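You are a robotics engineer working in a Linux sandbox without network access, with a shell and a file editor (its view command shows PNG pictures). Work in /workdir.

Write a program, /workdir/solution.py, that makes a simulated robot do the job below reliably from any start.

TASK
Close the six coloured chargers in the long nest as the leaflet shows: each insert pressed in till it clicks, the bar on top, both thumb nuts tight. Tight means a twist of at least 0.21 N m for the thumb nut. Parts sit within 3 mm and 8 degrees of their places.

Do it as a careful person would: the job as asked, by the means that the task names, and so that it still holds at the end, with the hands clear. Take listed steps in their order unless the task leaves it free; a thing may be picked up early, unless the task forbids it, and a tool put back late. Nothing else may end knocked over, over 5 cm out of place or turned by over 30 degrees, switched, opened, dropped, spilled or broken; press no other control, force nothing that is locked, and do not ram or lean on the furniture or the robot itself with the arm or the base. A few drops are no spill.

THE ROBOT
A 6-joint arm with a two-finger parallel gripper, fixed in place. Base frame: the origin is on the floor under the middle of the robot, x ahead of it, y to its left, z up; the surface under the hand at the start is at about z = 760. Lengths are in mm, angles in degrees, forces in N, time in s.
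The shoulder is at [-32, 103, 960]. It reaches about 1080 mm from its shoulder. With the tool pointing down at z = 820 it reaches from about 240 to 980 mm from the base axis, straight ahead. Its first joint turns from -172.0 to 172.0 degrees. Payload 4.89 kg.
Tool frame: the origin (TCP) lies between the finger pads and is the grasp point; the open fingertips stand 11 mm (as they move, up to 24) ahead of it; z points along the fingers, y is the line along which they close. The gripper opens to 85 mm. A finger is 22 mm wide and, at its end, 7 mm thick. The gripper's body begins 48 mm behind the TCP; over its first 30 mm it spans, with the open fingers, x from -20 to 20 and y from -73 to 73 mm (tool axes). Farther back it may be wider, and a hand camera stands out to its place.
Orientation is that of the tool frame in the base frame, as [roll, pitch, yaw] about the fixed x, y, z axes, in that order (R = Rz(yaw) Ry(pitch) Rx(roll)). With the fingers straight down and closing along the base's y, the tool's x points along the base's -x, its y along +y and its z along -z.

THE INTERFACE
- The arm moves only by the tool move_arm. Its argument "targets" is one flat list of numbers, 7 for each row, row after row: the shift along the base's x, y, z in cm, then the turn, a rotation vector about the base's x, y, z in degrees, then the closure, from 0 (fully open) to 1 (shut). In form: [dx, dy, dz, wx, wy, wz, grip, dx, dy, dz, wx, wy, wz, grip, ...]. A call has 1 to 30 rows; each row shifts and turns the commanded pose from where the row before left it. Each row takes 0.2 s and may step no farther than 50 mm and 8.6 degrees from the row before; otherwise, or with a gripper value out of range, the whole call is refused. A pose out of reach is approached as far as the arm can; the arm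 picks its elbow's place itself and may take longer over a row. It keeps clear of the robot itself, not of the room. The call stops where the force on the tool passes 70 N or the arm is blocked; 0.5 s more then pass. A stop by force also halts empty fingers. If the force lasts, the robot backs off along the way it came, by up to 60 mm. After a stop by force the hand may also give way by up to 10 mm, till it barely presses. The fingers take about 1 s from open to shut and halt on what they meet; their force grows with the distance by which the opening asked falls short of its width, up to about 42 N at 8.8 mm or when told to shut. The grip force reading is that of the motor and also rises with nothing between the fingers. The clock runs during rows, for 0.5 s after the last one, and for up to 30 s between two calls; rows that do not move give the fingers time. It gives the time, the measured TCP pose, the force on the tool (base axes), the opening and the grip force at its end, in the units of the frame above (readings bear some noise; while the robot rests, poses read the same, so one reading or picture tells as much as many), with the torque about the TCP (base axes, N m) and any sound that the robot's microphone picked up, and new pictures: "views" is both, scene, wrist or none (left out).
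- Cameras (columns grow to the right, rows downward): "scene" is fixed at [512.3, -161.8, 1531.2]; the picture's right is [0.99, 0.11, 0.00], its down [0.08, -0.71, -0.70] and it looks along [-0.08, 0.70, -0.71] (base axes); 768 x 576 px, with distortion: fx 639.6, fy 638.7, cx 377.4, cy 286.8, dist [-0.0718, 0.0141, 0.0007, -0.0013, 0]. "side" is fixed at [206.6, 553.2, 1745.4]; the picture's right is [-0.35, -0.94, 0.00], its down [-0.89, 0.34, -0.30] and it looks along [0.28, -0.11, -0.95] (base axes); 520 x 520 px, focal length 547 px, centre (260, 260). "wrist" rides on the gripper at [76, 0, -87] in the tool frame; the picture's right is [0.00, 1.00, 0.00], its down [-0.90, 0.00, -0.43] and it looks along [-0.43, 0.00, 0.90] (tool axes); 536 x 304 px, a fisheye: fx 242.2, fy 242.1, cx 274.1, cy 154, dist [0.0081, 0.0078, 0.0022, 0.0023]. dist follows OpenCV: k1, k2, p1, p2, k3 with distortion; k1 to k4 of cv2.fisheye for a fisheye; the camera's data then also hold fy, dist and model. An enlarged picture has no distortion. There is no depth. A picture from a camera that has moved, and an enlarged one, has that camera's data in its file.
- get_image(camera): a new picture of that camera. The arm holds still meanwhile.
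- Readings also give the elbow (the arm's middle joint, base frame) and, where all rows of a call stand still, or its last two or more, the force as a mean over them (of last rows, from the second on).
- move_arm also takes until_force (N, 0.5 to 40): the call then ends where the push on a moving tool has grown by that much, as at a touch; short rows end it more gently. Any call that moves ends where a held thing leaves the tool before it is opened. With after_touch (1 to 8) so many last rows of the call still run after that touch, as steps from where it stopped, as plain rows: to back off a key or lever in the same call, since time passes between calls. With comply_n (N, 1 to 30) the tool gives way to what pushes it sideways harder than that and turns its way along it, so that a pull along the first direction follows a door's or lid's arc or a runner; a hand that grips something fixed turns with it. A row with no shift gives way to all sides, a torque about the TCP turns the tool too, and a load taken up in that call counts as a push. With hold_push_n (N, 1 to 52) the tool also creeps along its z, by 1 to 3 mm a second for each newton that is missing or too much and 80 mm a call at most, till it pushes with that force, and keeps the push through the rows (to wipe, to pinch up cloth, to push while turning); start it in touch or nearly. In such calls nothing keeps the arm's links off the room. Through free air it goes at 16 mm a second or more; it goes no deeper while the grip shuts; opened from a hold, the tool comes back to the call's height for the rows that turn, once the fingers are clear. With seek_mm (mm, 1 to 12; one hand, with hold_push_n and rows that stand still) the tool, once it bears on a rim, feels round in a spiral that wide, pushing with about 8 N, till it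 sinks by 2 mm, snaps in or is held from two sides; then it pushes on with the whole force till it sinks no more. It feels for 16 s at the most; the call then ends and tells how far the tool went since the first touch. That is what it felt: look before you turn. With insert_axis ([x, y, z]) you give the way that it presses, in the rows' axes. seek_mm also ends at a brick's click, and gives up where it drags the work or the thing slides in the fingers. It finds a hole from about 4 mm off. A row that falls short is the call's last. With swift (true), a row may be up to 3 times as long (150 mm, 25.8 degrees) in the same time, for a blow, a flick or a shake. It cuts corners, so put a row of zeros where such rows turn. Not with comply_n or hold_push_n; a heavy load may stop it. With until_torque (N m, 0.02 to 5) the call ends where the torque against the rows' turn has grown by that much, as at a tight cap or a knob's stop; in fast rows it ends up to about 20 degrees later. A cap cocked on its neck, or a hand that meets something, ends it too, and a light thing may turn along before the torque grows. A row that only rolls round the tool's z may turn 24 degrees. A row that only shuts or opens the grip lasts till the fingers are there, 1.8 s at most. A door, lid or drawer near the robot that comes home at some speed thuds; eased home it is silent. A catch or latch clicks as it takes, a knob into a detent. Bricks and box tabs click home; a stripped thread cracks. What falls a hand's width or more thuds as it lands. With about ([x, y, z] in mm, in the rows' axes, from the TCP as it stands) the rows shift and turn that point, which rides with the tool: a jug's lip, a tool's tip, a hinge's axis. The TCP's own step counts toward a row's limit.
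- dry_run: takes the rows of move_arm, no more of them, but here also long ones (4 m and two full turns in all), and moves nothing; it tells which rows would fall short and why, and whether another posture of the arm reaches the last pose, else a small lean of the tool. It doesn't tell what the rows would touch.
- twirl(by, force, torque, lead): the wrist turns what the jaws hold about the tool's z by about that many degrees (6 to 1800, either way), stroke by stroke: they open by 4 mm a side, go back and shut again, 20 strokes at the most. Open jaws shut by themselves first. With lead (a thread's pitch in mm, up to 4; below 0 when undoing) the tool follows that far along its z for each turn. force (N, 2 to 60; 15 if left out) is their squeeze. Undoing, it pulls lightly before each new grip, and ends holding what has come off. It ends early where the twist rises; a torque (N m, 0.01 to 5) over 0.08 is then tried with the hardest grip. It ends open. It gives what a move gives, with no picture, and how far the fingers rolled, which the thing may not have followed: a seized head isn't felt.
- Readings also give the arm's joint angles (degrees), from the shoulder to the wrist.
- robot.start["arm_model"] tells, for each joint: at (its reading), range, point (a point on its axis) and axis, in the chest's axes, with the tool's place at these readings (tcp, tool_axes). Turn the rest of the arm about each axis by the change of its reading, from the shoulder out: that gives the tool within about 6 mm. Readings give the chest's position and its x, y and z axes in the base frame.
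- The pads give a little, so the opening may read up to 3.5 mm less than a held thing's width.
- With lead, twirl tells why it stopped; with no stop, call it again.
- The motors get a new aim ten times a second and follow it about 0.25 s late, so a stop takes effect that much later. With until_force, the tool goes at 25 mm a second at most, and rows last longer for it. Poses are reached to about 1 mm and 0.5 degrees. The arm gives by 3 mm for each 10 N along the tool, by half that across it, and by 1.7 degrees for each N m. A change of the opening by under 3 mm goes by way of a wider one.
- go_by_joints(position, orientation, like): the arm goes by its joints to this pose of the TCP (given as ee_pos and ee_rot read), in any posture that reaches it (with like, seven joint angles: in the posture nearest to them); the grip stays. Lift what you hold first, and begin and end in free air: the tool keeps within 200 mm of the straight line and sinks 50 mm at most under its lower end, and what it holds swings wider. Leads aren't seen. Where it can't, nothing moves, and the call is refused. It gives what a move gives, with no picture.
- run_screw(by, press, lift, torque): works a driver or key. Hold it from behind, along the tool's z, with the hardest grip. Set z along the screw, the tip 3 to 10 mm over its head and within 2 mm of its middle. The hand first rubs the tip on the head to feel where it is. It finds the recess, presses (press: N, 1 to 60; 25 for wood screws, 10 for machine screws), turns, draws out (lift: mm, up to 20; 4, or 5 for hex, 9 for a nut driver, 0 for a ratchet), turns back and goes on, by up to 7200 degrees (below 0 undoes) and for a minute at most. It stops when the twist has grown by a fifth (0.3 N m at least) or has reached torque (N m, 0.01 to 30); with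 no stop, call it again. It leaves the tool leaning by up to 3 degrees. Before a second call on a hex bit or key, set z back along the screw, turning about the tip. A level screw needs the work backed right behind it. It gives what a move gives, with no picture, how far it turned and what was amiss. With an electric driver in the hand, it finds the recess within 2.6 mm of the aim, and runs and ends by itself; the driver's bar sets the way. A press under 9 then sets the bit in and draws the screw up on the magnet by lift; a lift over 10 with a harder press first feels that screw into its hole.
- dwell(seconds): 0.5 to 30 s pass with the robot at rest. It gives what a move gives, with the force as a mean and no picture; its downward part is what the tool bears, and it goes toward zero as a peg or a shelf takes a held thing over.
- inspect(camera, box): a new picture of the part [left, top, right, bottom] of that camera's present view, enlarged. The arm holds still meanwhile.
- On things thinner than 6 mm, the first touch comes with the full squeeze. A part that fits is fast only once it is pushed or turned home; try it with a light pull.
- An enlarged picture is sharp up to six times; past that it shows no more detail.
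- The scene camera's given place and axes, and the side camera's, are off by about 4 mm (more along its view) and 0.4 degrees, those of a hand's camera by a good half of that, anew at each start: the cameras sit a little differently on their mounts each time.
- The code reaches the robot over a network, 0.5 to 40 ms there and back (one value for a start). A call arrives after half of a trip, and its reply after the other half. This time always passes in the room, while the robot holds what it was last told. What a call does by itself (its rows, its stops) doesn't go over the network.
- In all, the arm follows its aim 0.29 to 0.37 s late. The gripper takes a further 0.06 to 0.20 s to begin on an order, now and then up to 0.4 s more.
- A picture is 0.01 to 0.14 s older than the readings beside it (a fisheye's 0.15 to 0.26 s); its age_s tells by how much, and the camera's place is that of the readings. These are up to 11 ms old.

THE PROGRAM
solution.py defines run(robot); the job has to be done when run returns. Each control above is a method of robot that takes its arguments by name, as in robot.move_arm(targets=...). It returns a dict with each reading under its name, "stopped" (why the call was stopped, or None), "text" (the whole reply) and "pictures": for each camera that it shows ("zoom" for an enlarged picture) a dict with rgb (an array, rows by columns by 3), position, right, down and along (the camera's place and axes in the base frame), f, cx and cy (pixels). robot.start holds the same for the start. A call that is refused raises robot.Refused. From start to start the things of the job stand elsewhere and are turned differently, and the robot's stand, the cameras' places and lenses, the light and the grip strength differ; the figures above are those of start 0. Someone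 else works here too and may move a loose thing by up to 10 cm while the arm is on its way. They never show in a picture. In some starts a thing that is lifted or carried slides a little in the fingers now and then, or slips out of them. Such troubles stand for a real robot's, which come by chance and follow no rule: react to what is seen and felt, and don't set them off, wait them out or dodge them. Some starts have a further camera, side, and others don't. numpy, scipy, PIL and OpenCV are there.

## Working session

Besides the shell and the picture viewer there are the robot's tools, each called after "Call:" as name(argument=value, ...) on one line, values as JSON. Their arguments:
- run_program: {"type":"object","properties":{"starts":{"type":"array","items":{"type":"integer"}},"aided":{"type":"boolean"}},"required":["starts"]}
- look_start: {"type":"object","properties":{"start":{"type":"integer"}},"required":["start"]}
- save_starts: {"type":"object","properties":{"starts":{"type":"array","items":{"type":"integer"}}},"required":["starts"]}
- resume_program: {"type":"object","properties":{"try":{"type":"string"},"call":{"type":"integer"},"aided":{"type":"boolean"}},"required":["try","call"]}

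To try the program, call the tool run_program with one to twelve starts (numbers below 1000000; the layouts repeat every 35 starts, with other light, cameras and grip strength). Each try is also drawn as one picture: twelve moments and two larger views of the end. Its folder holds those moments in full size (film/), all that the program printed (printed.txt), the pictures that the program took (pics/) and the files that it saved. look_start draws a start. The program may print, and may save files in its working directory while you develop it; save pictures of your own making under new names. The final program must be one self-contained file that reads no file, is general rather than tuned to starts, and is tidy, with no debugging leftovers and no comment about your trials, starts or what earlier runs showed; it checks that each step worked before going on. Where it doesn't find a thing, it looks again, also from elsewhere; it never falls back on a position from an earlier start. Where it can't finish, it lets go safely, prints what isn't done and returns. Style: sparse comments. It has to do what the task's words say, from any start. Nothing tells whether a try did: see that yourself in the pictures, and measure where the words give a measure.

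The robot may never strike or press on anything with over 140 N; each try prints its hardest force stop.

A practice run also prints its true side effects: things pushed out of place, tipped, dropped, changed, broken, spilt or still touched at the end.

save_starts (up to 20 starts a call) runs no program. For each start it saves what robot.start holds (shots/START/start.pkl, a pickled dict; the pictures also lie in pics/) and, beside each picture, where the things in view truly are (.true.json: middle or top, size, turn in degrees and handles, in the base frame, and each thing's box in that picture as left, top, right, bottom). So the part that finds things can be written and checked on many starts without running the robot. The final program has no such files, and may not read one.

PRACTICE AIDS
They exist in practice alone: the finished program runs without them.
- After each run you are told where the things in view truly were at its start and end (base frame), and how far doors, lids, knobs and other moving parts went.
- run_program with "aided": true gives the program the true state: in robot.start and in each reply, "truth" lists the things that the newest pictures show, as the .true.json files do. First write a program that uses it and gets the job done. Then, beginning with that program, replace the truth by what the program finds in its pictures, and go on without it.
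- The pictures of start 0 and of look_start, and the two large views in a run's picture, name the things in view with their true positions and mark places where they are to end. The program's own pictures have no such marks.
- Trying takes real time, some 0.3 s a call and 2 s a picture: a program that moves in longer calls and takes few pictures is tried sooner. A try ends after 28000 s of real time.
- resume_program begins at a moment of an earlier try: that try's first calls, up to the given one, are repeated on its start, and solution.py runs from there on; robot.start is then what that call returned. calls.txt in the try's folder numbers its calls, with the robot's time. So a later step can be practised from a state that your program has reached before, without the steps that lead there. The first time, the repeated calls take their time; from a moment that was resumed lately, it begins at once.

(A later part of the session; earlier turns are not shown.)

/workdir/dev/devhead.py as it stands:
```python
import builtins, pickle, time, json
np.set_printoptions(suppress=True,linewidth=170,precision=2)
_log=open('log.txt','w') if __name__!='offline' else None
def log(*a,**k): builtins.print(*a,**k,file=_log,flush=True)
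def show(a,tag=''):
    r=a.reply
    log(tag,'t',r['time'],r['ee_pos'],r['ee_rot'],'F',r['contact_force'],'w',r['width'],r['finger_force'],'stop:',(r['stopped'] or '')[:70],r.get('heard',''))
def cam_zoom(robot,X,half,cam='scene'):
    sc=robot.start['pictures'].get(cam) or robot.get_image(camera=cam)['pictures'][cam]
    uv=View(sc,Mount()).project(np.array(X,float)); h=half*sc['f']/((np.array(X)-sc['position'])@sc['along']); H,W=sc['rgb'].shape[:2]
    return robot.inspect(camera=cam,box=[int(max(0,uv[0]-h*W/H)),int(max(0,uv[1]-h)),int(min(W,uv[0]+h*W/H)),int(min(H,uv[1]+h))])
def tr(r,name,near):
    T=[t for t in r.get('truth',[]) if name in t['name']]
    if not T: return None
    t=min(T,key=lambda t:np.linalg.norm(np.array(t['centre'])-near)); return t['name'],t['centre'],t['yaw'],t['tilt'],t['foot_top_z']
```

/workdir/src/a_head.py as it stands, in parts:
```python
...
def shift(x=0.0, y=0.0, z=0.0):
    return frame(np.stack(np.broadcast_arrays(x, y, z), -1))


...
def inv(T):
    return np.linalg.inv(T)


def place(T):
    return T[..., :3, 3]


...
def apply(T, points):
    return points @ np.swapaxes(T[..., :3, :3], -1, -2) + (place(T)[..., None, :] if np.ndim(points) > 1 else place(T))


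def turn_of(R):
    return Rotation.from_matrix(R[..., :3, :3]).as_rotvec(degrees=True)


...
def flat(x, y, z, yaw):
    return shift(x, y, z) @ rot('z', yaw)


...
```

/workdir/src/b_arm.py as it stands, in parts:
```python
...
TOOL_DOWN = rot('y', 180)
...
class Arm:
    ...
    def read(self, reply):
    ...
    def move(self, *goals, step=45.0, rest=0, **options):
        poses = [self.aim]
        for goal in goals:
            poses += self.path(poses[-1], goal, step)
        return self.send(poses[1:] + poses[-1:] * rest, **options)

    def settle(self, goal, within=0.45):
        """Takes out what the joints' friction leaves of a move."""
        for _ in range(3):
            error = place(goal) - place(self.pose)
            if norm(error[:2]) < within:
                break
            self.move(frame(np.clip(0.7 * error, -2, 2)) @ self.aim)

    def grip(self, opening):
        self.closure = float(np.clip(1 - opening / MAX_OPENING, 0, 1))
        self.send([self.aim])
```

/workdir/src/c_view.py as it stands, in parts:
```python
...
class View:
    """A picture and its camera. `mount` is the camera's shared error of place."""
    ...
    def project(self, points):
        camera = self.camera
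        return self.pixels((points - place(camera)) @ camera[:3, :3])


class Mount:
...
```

View /tmp/v.png

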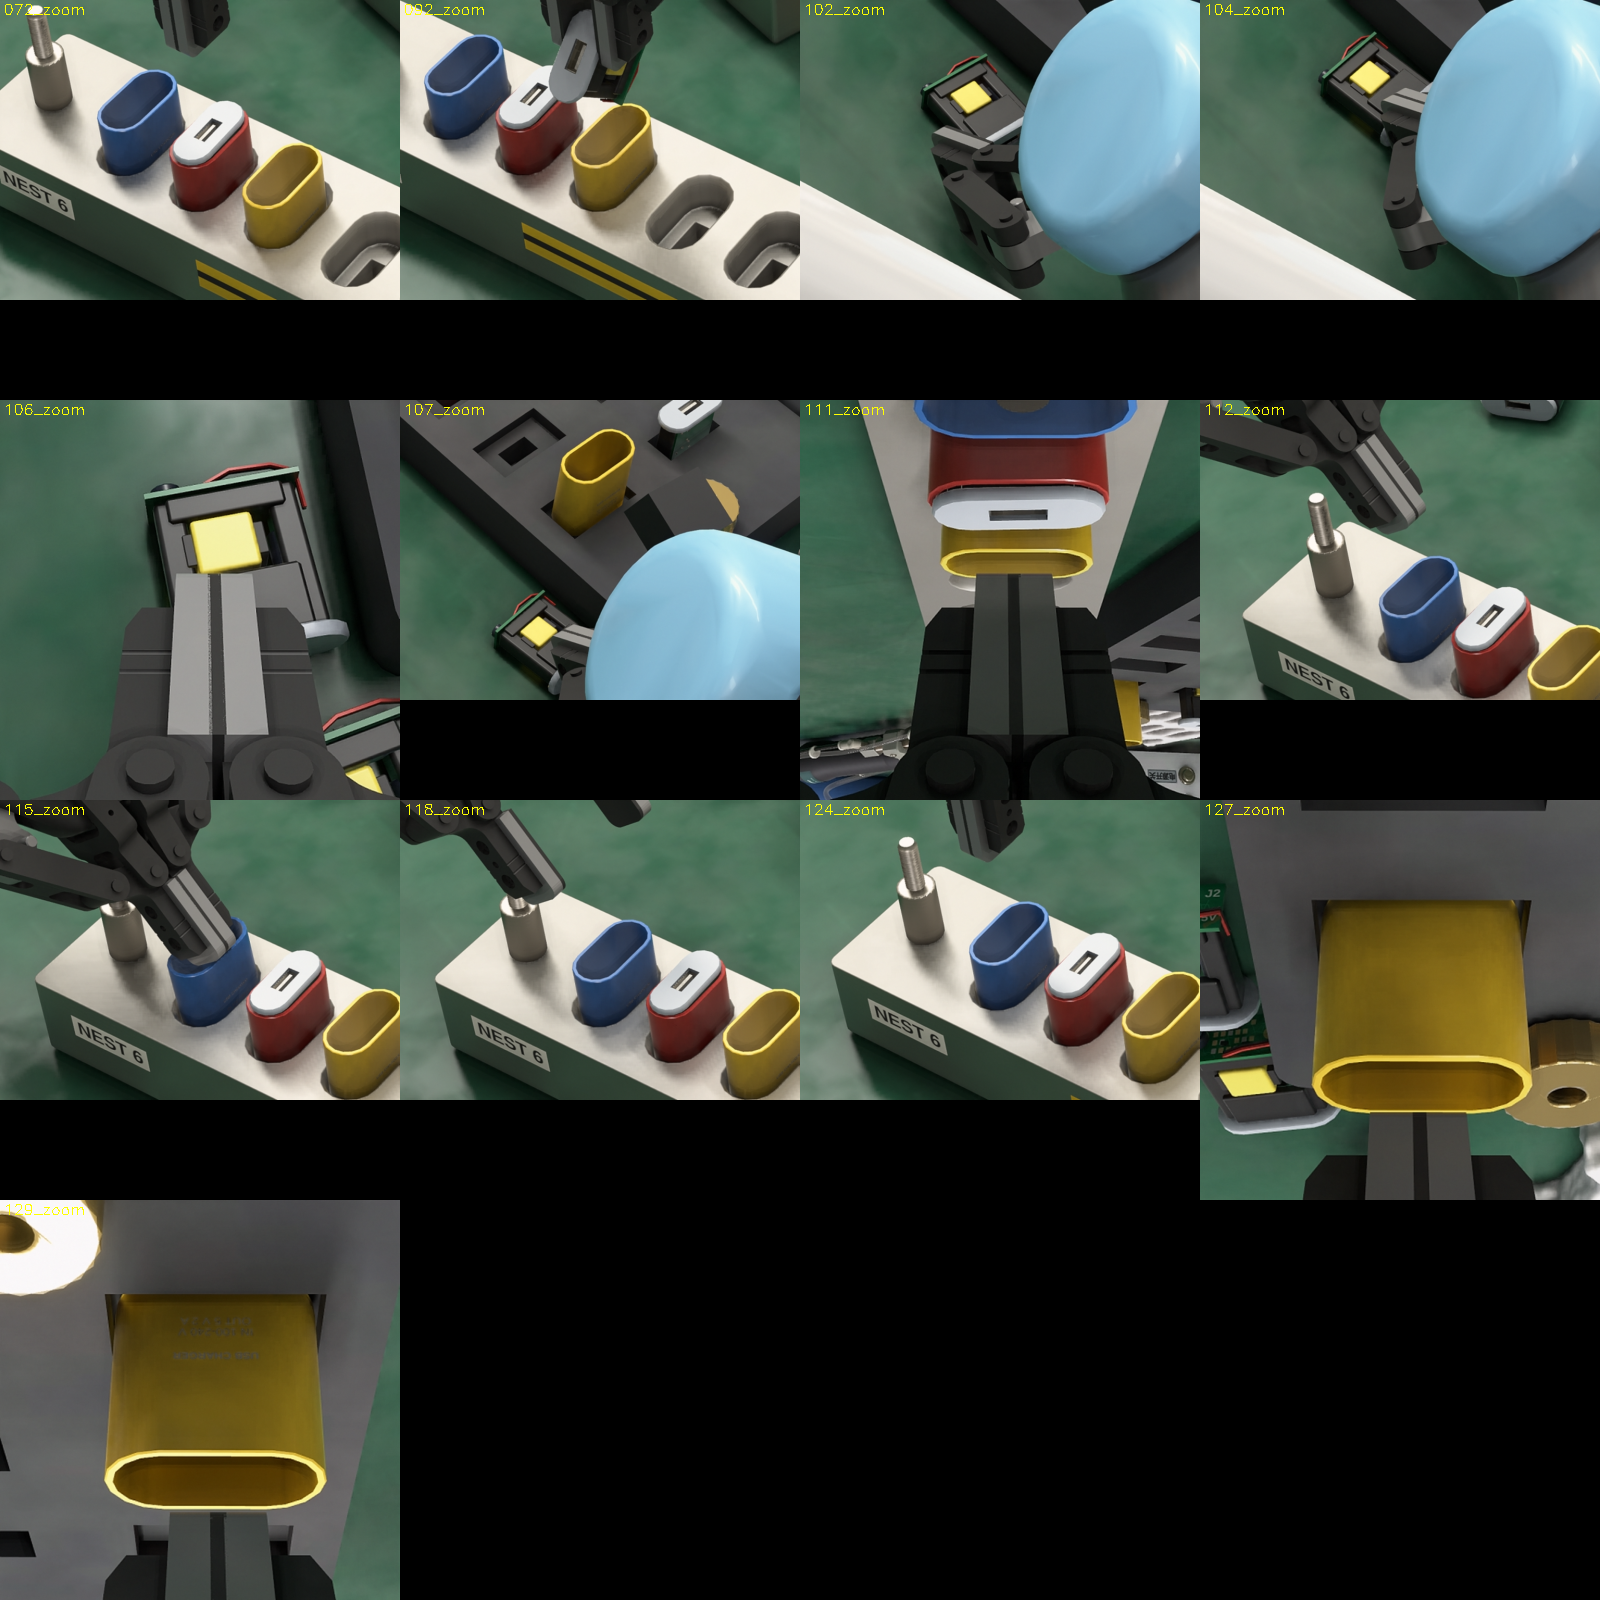

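```bash
cd /workdir; sed -n 44,58p runs/008_start0/calls.txt | tr '\n' ';'; cat > dev/e7.py <<'EOF'
def run(robot):
    a=Arm(robot)
    N=flat(338.0,482.45,802,-25.62); up=lambda T,h:shift(z=h)@T
    def snap(X,name,half=60):
        r=cam_zoom(robot,X,half); log('   ',tr(r,name,np.array(X)),tr(r,'casing',np.array(X)))
    a.closure=.6
    G=flat(561.6,562.9,809+24-6,45)@TOOL_DOWN
    a.move(up(a.aim,30),up(G,80)); a.grip(30); a.move(G); a.settle(G); a.grip(0); a.move(up(G,80))
    for k,c in ((0,(252.6,523.6)),(1,(286.9,506.5))):
        C=flat(*c,802+26+18,64.38)
        a.move(up(C@TOOL_DOWN,60))
        for u,v,yaw in ((0,0,0),(0,1,0),(0,-1,0),(0,0,0),(1,0,0),(-1,0,0),(0,0,0),(2,0,0),(-2,0,0),(0,2,0),(0,-2,0),(0,0,4),(0,0,0)):
            P=C@flat(u,v,0,yaw)@TOOL_DOWN
            a.move(up(P,41)); a.settle(up(P,41),.3); s=a.move(up(a.aim,-18),step=3,until_force=4)
            log(k,(u,v,yaw),'at',apply(inv(C),place(a.pose)),turn_of(inv(P)@a.pose),'STOP' if s else 'in',a.reply['contact_force'])
            if (u,v,yaw)==(0,0,0): snap(place(C)-[0,0,10],'insert',40)
            a.move(shift(z=887-a.aim[2,3])@a.aim)
EOF
cat src/a_head.py src/b_arm.py src/c_view.py dev/devhead.py dev/e7.py > solution.py
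```

```text
44 77.0 s move_arm;45 78.1 s move_arm;46 79.7 s move_arm;47 80.8 s move_arm;48 83.1 s move_arm;49 84.0 s move_arm;50 85.0 s move_arm;51 85.9 s move_arm;52 87.2 s move_arm;53 88.3 s move_arm;54 89.6 s move_arm;55 91.0 s move_arm;56 93.1 s move_arm;57 94.2 s move_arm;58 94.2 s inspect;
```

Call:
resume_program(try="008_start0", call=42, aided=true)

```text
start 0: the program ran to its end; ended at 234 s after 161 calls; force stops 0; side effects: gang board2 is still touched; picture: runs/009_start0/film.png
truly, at the start (base frame, mm): closing nest middle [338.0, 483.0, 806.0], turned -26.0 degrees; blue casing middle [703.0, 316.0, 788.0], turned 126.0 degrees; red casing middle [439.0, 712.0, 788.0], turned -119.0 degrees; yellow casing middle [515.0, 516.0, 793.0], turned 45.0 degrees; yellow casing middle [612.0, 419.0, 793.0], turned 45.0 degrees; blue casing middle [482.0, 549.0, 793.0], turned 45.0 degrees; red casing middle [547.0, 484.0, 793.0], turned 45.0 degrees; clamp bar middle [624.0, 593.0, 792.0], turned -45.0 degrees; power insert middle [669.0, 649.0, 767.0], turned 144.0 degrees; power insert middle [529.0, 595.0, 789.0], turned 45.0 degrees; power insert middle [561.0, 563.0, 789.0], turned 45.0 degrees; power insert middle [595.0, 343.0, 767.0], turned 38.0 degrees; power insert middle [626.0, 498.0, 789.0], turned 45.0 degrees; power insert middle [659.0, 465.0, 789.0], turned 45.0 degrees; thumb nut middle [414.0, 590.0, 796.0], turned 100.0 degrees; thumb nut middle [665.0, 413.0, 793.0], turned -45.0 degrees
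truly, at the end (base frame, mm): closing nest middle [338.0, 483.0, 806.0], turned -26.0 degrees; blue casing middle [703.0, 316.0, 788.0], turned 126.0 degrees; red casing middle [439.0, 712.0, 788.0], turned -119.0 degrees; yellow casing middle [320.0, 489.0, 796.0], turned 65.0 degrees; yellow casing middle [612.0, 419.0, 793.0], turned 45.0 degrees; blue casing middle [252.0, 524.0, 796.0], turned 65.0 degrees; red casing middle [287.0, 507.0, 796.0], turned -114.0 degrees; clamp bar middle [624.0, 593.0, 792.0], turned -45.0 degrees; power insert middle [669.0, 649.0, 767.0], turned 144.0 degrees; power insert middle [529.0, 595.0, 789.0], turned 45.0 degrees; power insert middle [286.0, 507.0, 848.0], turned 64.0 degrees; power insert middle [595.0, 343.0, 767.0], turned 38.0 degrees; power insert middle [626.0, 498.0, 789.0], turned 45.0 degrees; power insert middle [659.0, 465.0, 789.0], turned 45.0 degrees; thumb nut middle [414.0, 590.0, 796.0], turned 100.0 degrees; thumb nut middle [665.0, 413.0, 793.0], turned -45.0 degrees
```

```bash
cd /workdir; d=$(ls -d runs/009*); cat $d/log.txt; python3 - <<'EOF'
import pickle,sys,numpy as np,cv2
exec(open('/workdir/src/a_head.py').read()+open('/workdir/src/b_arm.py').read()+open('/workdir/src/c_view.py').read())
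V=pickle.load(open('/workdir/runs/008_start0/grip.pkl','rb'))
ims=[]
for k,(p,T,w) in enumerate(V):
    v=View(p,Mount()); res=.4
    ys=np.arange(-90,90,res) if k<3 else np.arange(-80,120,res); zs=np.arange(-160,35,res); Y,Z=np.meshgrid(ys,zs)
    L=np.stack([0*Y,Y,Z],-1) if k<3 else np.stack([Y,0*Y,Z],-1)
    uv=v.project(apply(T,L.reshape(-1,3))).reshape(*Y.shape,2).astype(np.float32)
    im=cv2.remap(p['rgb'],uv[...,0],uv[...,1],cv2.INTER_CUBIC)[:,:,::-1]; im=(255*(im/255)**.55).astype(np.uint8).copy()
    for y in range(-80,120,20):
        x=int((y-ys[0])/res); cv2.line(im,(x,0),(x,im.shape[0]),(0,0,200),1); cv2.putText(im,str(y),(x+2,im.shape[0]-4),0,.38,(0,255,255))
    for z in range(-160,35,20):
        x=int((z-zs[0])/res); cv2.line(im,(0,x),(im.shape[1],x),(0,0,200),1); cv2.putText(im,str(z),(2,x-2),0,.38,(0,255,255))
    ims.append(im)
cv2.imwrite('/tmp/v.png',np.hstack(ims))
EOF
```

```text
0 (0, 0, 0) at [-1.45 -0.92 35.7 ] [0.4  0.2  0.08] STOP [-0.3, 0.1, -0.2]
    ('power insert', [253.0, 522.0, 844.0], 64.0, 0, [824.0, 864.0]) ('blue casing', [253.0, 524.0, 796.0], 64.0, 0, [768.0, 825.0])
0 (0, 1, 0) at [-0.28  1.75 32.4 ] [-0.3  -0.    0.08] STOP [-0.1, -0.6, -1.4]
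0 (0, -1, 0) at [-0.45 -0.44 23.5 ] [-0.   -0.1  -0.32] in [0.4, -0.5, -0.7]
0 (0, 0, 0) at [ 0.53 -0.63 22.6 ] [-0.   -0.1  -0.32] in [0.1, 0.1, -0.5]
    ('power insert', [253.0, 524.0, 831.0], 65.0, 1, [811.0, 851.0]) ('blue casing', [252.0, 524.0, 796.0], 63.0, 0, [768.0, 825.0])
0 (1, 0, 0) at [ 0.72  0.12 23.1 ] [-0.   -0.1  -0.32] in [-0.7, 0.0, 0.6]
0 (-1, 0, 0) at [-2.2  -0.28 22.9 ] [-0.   -0.2  -0.32] in [-0.4, 0.2, -0.3]
0 (0, 0, 0) at [ 1.41  1.23 33.  ] [-0.   -0.2  -0.32] STOP [-0.4, -0.6, 1.8]
    ('power insert', [252.0, 526.0, 842.0], 65.0, 1, [821.0, 862.0]) ('blue casing', [252.0, 523.0, 797.0], 63.0, 0, [768.0, 825.0])
0 (2, 0, 0) at [ 2.05 -0.35 33.1 ] [ 0.   -0.2   0.18] STOP [-0.6, -0.1, 0.8]
0 (-2, 0, 0) at [-2.38 -0.59 23.1 ] [ 0.2   0.3  -0.32] in [-0.7, 0.2, -1.0]
0 (0, 2, 0) at [ 0.3   2.14 33.2 ] [ 0.2   0.3  -0.32] STOP [0.1, -0.3, 0.5]
0 (0, -2, 0) at [-0.9  -2.76 22.8 ] [-0.1  -0.1   0.18] in [-0.4, 0.3, -0.5]
0 (0, 0, 4) at [-0.04  0.09 22.5 ] [-0.1  -0.1   0.18] in [0.2, -1.0, 0.1]
0 (0, 0, 0) at [ 0.76  0.03 22.9 ] [ 0.   -0.1   0.28] in [-0.5, 1.0, 0.4]
    ('power insert', [253.0, 525.0, 831.0], 64.0, 1, [811.0, 851.0]) ('blue casing', [252.0, 524.0, 796.0], 65.0, 0, [768.0, 825.0])
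1 (0, 0, 0) at [-0.77 -0.7  23.  ] [ 0.   -0.1   0.28] in [0.1, 0.2, 0.1]
    ('power insert', [287.0, 506.0, 831.0], 64.0, 1, [811.0, 851.0]) ('red casing', [287.0, 507.0, 796.0], -116.0, 0, [768.0, 825.0])
1 (0, 1, 0) at [-0.44  0.68 23.8 ] [-0.1  -0.1   0.28] in [0.4, 0.5, -0.1]
1 (0, -1, 0) at [-0.46 -0.89 23.8 ] [ 0.   -0.1   0.28] in [-0.3, 0.4, 0.4]
1 (0, 0, 0) at [ 0.17 -0.36 22.8 ] [ 0.   -0.1   0.28] in [0.6, 0.0, -0.3]
    ('power insert', [287.0, 507.0, 831.0], 64.0, 1, [811.0, 851.0]) ('red casing', [287.0, 507.0, 796.0], -115.0, 0, [768.0, 825.0])
1 (1, 0, 0) at [ 1.57  0.2  24.5 ] [-0.1  -0.1   0.28] in [0.1, -0.6, -0.1]
1 (-1, 0, 0) at [-1.43 -0.02 36.2 ] [ 0.   -0.1   0.28] STOP [0.5, -0.3, 0.8]
1 (0, 0, 0) at [ 0.29  1.47 22.7 ] [-0.   -0.1  -0.22] in [0.1, 0.5, -0.9]
    ('power insert', [286.0, 508.0, 831.0], 65.0, 1, [811.0, 851.0]) ('red casing', [287.0, 508.0, 797.0], -115.0, 0, [768.0, 825.0])
1 (2, 0, 0) at [ 1.08  0.52 21.8 ] [-0.   -0.1  -0.22] in [0.2, -0.5, -0.6]
1 (-2, 0, 0) at [-1.84 -0.55 36.5 ] [-0.1  -0.1  -0.22] STOP [-0.2, -0.4, 1.7]
1 (0, 2, 0) at [ 0.03  1.79 24.  ] [ 0.   -0.1   0.28] in [0.9, -0.6, -0.7]
1 (0, -2, 0) at [-0.43 -1.42 22.6 ] [ 0.   -0.1   0.28] in [-0.5, -0.1, -0.5]
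1 (0, 0, 4) at [ 0.8  -0.51 22.9 ] [ 0.   -0.1   0.08] in [-0.2, 0.0, -1.5]
1 (0, 0, 0) at [ 0.14  0.18 22.4 ] [-0.   -0.1  -0.02] in [0.2, 0.7, -1.1]
    ('power insert', [287.0, 507.0, 831.0], 64.0, 1, [811.0, 851.0]) ('red casing', [287.0, 507.0, 796.0], -114.0, 0, [768.0, 825.0])
```

View /tmp/v.png

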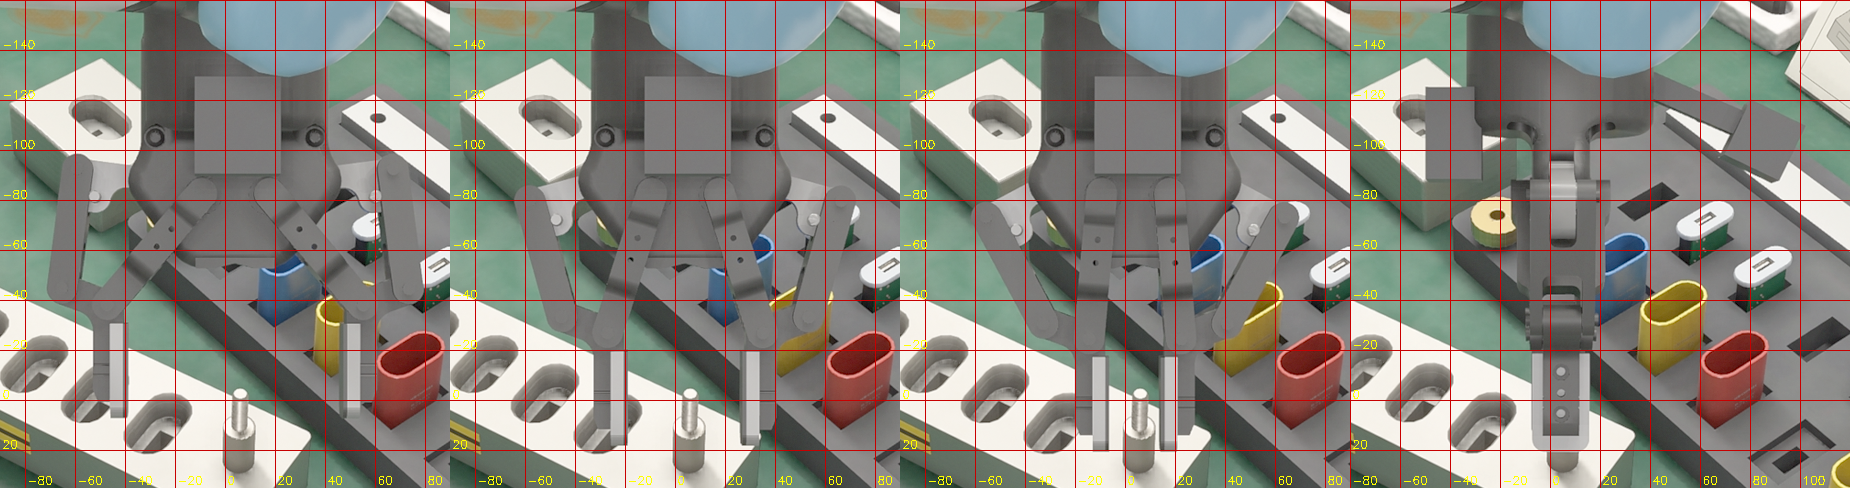

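```bash
cd /workdir; ls; ls src dev runs; cat src/a_head.py src/b_arm.py src/c_view.py
```

```text
dev
pics
runs
shots
solution.py
src
start0
dev:
base.py
devhead.py
e1.py
e2.py
e3.py
e4.py
e5.py
e6.py
e7.py
mont.py
vis0.py

runs:
002_start0
003_start0
004_start0
005_start0
006_start0
007_start1
007_start2
007_start3
007_start4
008_start0
009_start0

src:
a_head.py
b_arm.py
c_view.py
"""Close six chargers in the long nest: casings, inserts, clamp bar, thumb nuts."""
import itertools

import cv2
import numpy as np
from scipy import ndimage
from scipy.optimize import least_squares
from scipy.spatial.transform import Rotation

BENCH = 760.0
UP = np.array([0.0, 0.0, 1.0])


class Trouble(Exception):
    """A step did not work."""


def unit(v):
    v = np.asarray(v, float)
    return v / (np.linalg.norm(v, axis=-1, keepdims=True) + 1e-12)


def norm(v):
    return np.linalg.norm(v, axis=-1)


def dot(a, b):
    return np.sum(a * b, axis=-1)


def frame(at=(0, 0, 0), turn=(0, 0, 0)):
    """Poses from places and rotation vectors in degrees."""
    at, turn = np.broadcast_arrays(np.asarray(at, float), np.asarray(turn, float))
    T = np.zeros(at.shape[:-1] + (4, 4))
    T[..., :3, :3] = Rotation.from_rotvec(np.radians(turn.reshape(-1, 3))).as_matrix().reshape(T[..., :3, :3].shape)
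    T[..., :3, 3] = at
    T[..., 3, 3] = 1
    return T


def shift(x=0.0, y=0.0, z=0.0):
    return frame(np.stack(np.broadcast_arrays(x, y, z), -1))


def rot(axis, degrees):
    return frame(turn=np.multiply.outer(degrees, np.eye(3)['xyz'.index(axis)]))


def inv(T):
    return np.linalg.inv(T)


def place(T):
    return T[..., :3, 3]


def axis(T, name):
    return T[..., :3, 'xyz'.index(name)]


def apply(T, points):
    return points @ np.swapaxes(T[..., :3, :3], -1, -2) + (place(T)[..., None, :] if np.ndim(points) > 1 else place(T))


def turn_of(R):
    return Rotation.from_matrix(R[..., :3, :3]).as_rotvec(degrees=True)


def angle(a, b):
    return np.degrees(np.arccos(np.clip(dot(unit(a), unit(b)), -1, 1)))


def heading(v):
    return np.degrees(np.arctan2(v[..., 1], v[..., 0]))


def flat(x, y, z, yaw):
    return shift(x, y, z) @ rot('z', yaw)


def grid(*ranges):
    return np.stack(np.meshgrid(*ranges, indexing='ij'), -1).reshape(-1, len(ranges)).astype(float)


# ---------------------------------------------------------------- arm

TOOL_DOWN = rot('y', 180)
MAX_OPENING = 85.0


def tip_ahead(opening):
    """How far the fingertips stand ahead of the TCP."""
    return np.sqrt(57.5 ** 2 - (opening / 2 - 5.5) ** 2) - 33.0


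class Arm:
    def __init__(self, robot):
        self.robot = robot
        self.closure = 0.0
        self.sounds = []
        self.read(robot.start)
        self.aim = self.pose.copy()
        model = robot.start['arm_model']
        points = np.array(model['point']) + robot.start['chest position']
        side = unit(model['axis'][1])
        in_plane = points - np.outer(points @ side, side)
        self.base = points[0]
        self.upper, self.fore = norm(in_plane[3] - in_plane[1]), norm(in_plane[4] - in_plane[3])
        self.offset = (points[5] - points[0]) @ side
        self.knuckle = abs((points[6] - points[5]) @ unit(model['axis'][5]))
        self.hand = norm(np.cross(np.array(model['tcp']) - model['point'][5], unit(model['axis'][5])))

    def read(self, reply):
        self.reply = reply
        self.pose = frame(reply['ee_pos'])
        self.pose[:3, :3] = Rotation.from_euler('xyz', reply['ee_rot'], degrees=True).as_matrix()
        self.opening = reply['width']
        if reply.get('heard'):
            self.sounds.append(str(reply['heard']))
        return reply

    def wrist(self, at, along):
        """Wrist centre, the arm plane's normal and the second wrist axis."""
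        centre = at - self.hand * along
        out = centre - self.base
        bearing = np.arctan2(out[..., 1], out[..., 0]) - np.arcsin(self.offset / np.maximum(norm(out[..., :2]), 140))
        side = np.stack([-np.sin(bearing), np.cos(bearing), 0 * bearing], -1)
        return centre, side, unit(np.cross(along, side))

    def posture(self, T):
        """Distance from shoulder to first wrist joint, and the last joint's angle."""
        centre, side, link = self.wrist(place(T), axis(T, 'z'))
        stretch = norm(centre - self.knuckle * link - self.offset * side - self.base)
        back = -axis(T, 'x')
        return stretch, np.degrees(np.arctan2(dot(np.cross(link, back), axis(T, 'z')), dot(link, back)))

    def reaches(self, T, margin=0.0):
        stretch, roll = self.posture(T)
        return (stretch < self.upper + self.fore - 7 - margin) & (stretch > 190) & (np.abs(roll) < 170)

    def pose_at(self, at, along, roll):
        _, _, link = self.wrist(at, along)
        roll = np.radians(roll)[..., None]
        x = -(np.cos(roll) * link + np.sin(roll) * np.cross(along, link))
        T = frame(at)
        T[..., :3, :3] = np.stack(np.broadcast_arrays(x, np.cross(along, x), along), -1)
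        return T

    def path(self, start, goal, step=45.0, swing=8.0):
        """Poses along a straight line, with the last joint turning inside its range."""
        rolls = self.posture(np.stack([start, goal]))[1]
        count = max(1, int(np.ceil(norm(place(goal) - place(start)) / step)))
        while True:
            s = np.linspace(0, 1, count + 1)[:, None]
            poses = self.pose_at(place(start) * (1 - s) + place(goal) * s,
                                 unit(axis(start, 'z') * (1 - s) + axis(goal, 'z') * s),
                                 rolls[0] + (rolls[1] - rolls[0]) * s[:, 0])
            if norm(turn_of(poses[1:] @ inv(poses[:-1]))).max() <= swing:
                return list(poses[1:])
            count += 1

    def send(self, poses, **options):
        """Runs through the poses; returns why it stopped, if it did."""
        for first in range(0, len(poses), 30):
            rows = []
            for T in poses[first:first + 30]:
                rows += [*(place(T) - place(self.aim)) / 10, *turn_of(T @ inv(self.aim)), self.closure]
                self.aim = T
            stopped = self.read(self.robot.move_arm(targets=[float(v) for v in rows], **options))['stopped']
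            if stopped:
                self.aim = self.pose.copy()
                return stopped
        return None

    def move(self, *goals, step=45.0, rest=0, **options):
        poses = [self.aim]
        for goal in goals:
            poses += self.path(poses[-1], goal, step)
        return self.send(poses[1:] + poses[-1:] * rest, **options)

    def settle(self, goal, within=0.45):
        """Takes out what the joints' friction leaves of a move."""
        for _ in range(3):
            error = place(goal) - place(self.pose)
            if norm(error[:2]) < within:
                break
            self.move(frame(np.clip(0.7 * error, -2, 2)) @ self.aim)

    def grip(self, opening):
        self.closure = float(np.clip(1 - opening / MAX_OPENING, 0, 1))
        self.send([self.aim])


# ---------------------------------------------------------------- pictures

HAND_CAMERA = frame([76, 0, -87]) @ rot('y', -25.5) @ rot('z', 90)


class View:
    """A picture and its camera. `mount` is the camera's shared error of place."""

    def __init__(self, picture, mount, tool=None):
        self.rgb = picture['rgb']
        self.mount, self.tool = mount, tool
        u, _, vt = np.linalg.svd(np.stack([picture['right'], picture['down'], picture['along']], 1))
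        self.given = frame(picture['position'])
        self.given[:3, :3] = u @ vt
        self.focal = np.array([picture['f'], picture.get('fy', picture['f'])])
        self.middle = np.array([picture['cx'], picture['cy']])
        self.model, self.dist = picture.get('model'), picture.get('dist')
        self.size = np.array(self.rgb.shape[1::-1])
        self.cache = {}

    @property
    def camera(self):
        return self.given @ self.mount.error

    def pixels(self, local):
        xy = local[..., :2] / np.maximum(local[..., 2:], 1.0)
        if self.model == 'fisheye':
            r = norm(xy)[..., None] + 1e-9
            t = np.arctan(r)
            xy = xy / r * t * (1 + sum(k * t ** (2 * i + 2) for i, k in enumerate(self.dist)))
        elif self.model:
            r2 = np.minimum(dot(xy, xy), 2.0)[..., None]
            xy = xy * (1 + self.dist[0] * r2 + self.dist[1] * r2 ** 2)
        return xy * self.focal + self.middle

    def project(self, points):
        camera = self.camera
        return self.pixels((points - place(camera)) @ camera[:3, :3])


class Mount:
    def __init__(self):
        self.error = np.eye(4)
```

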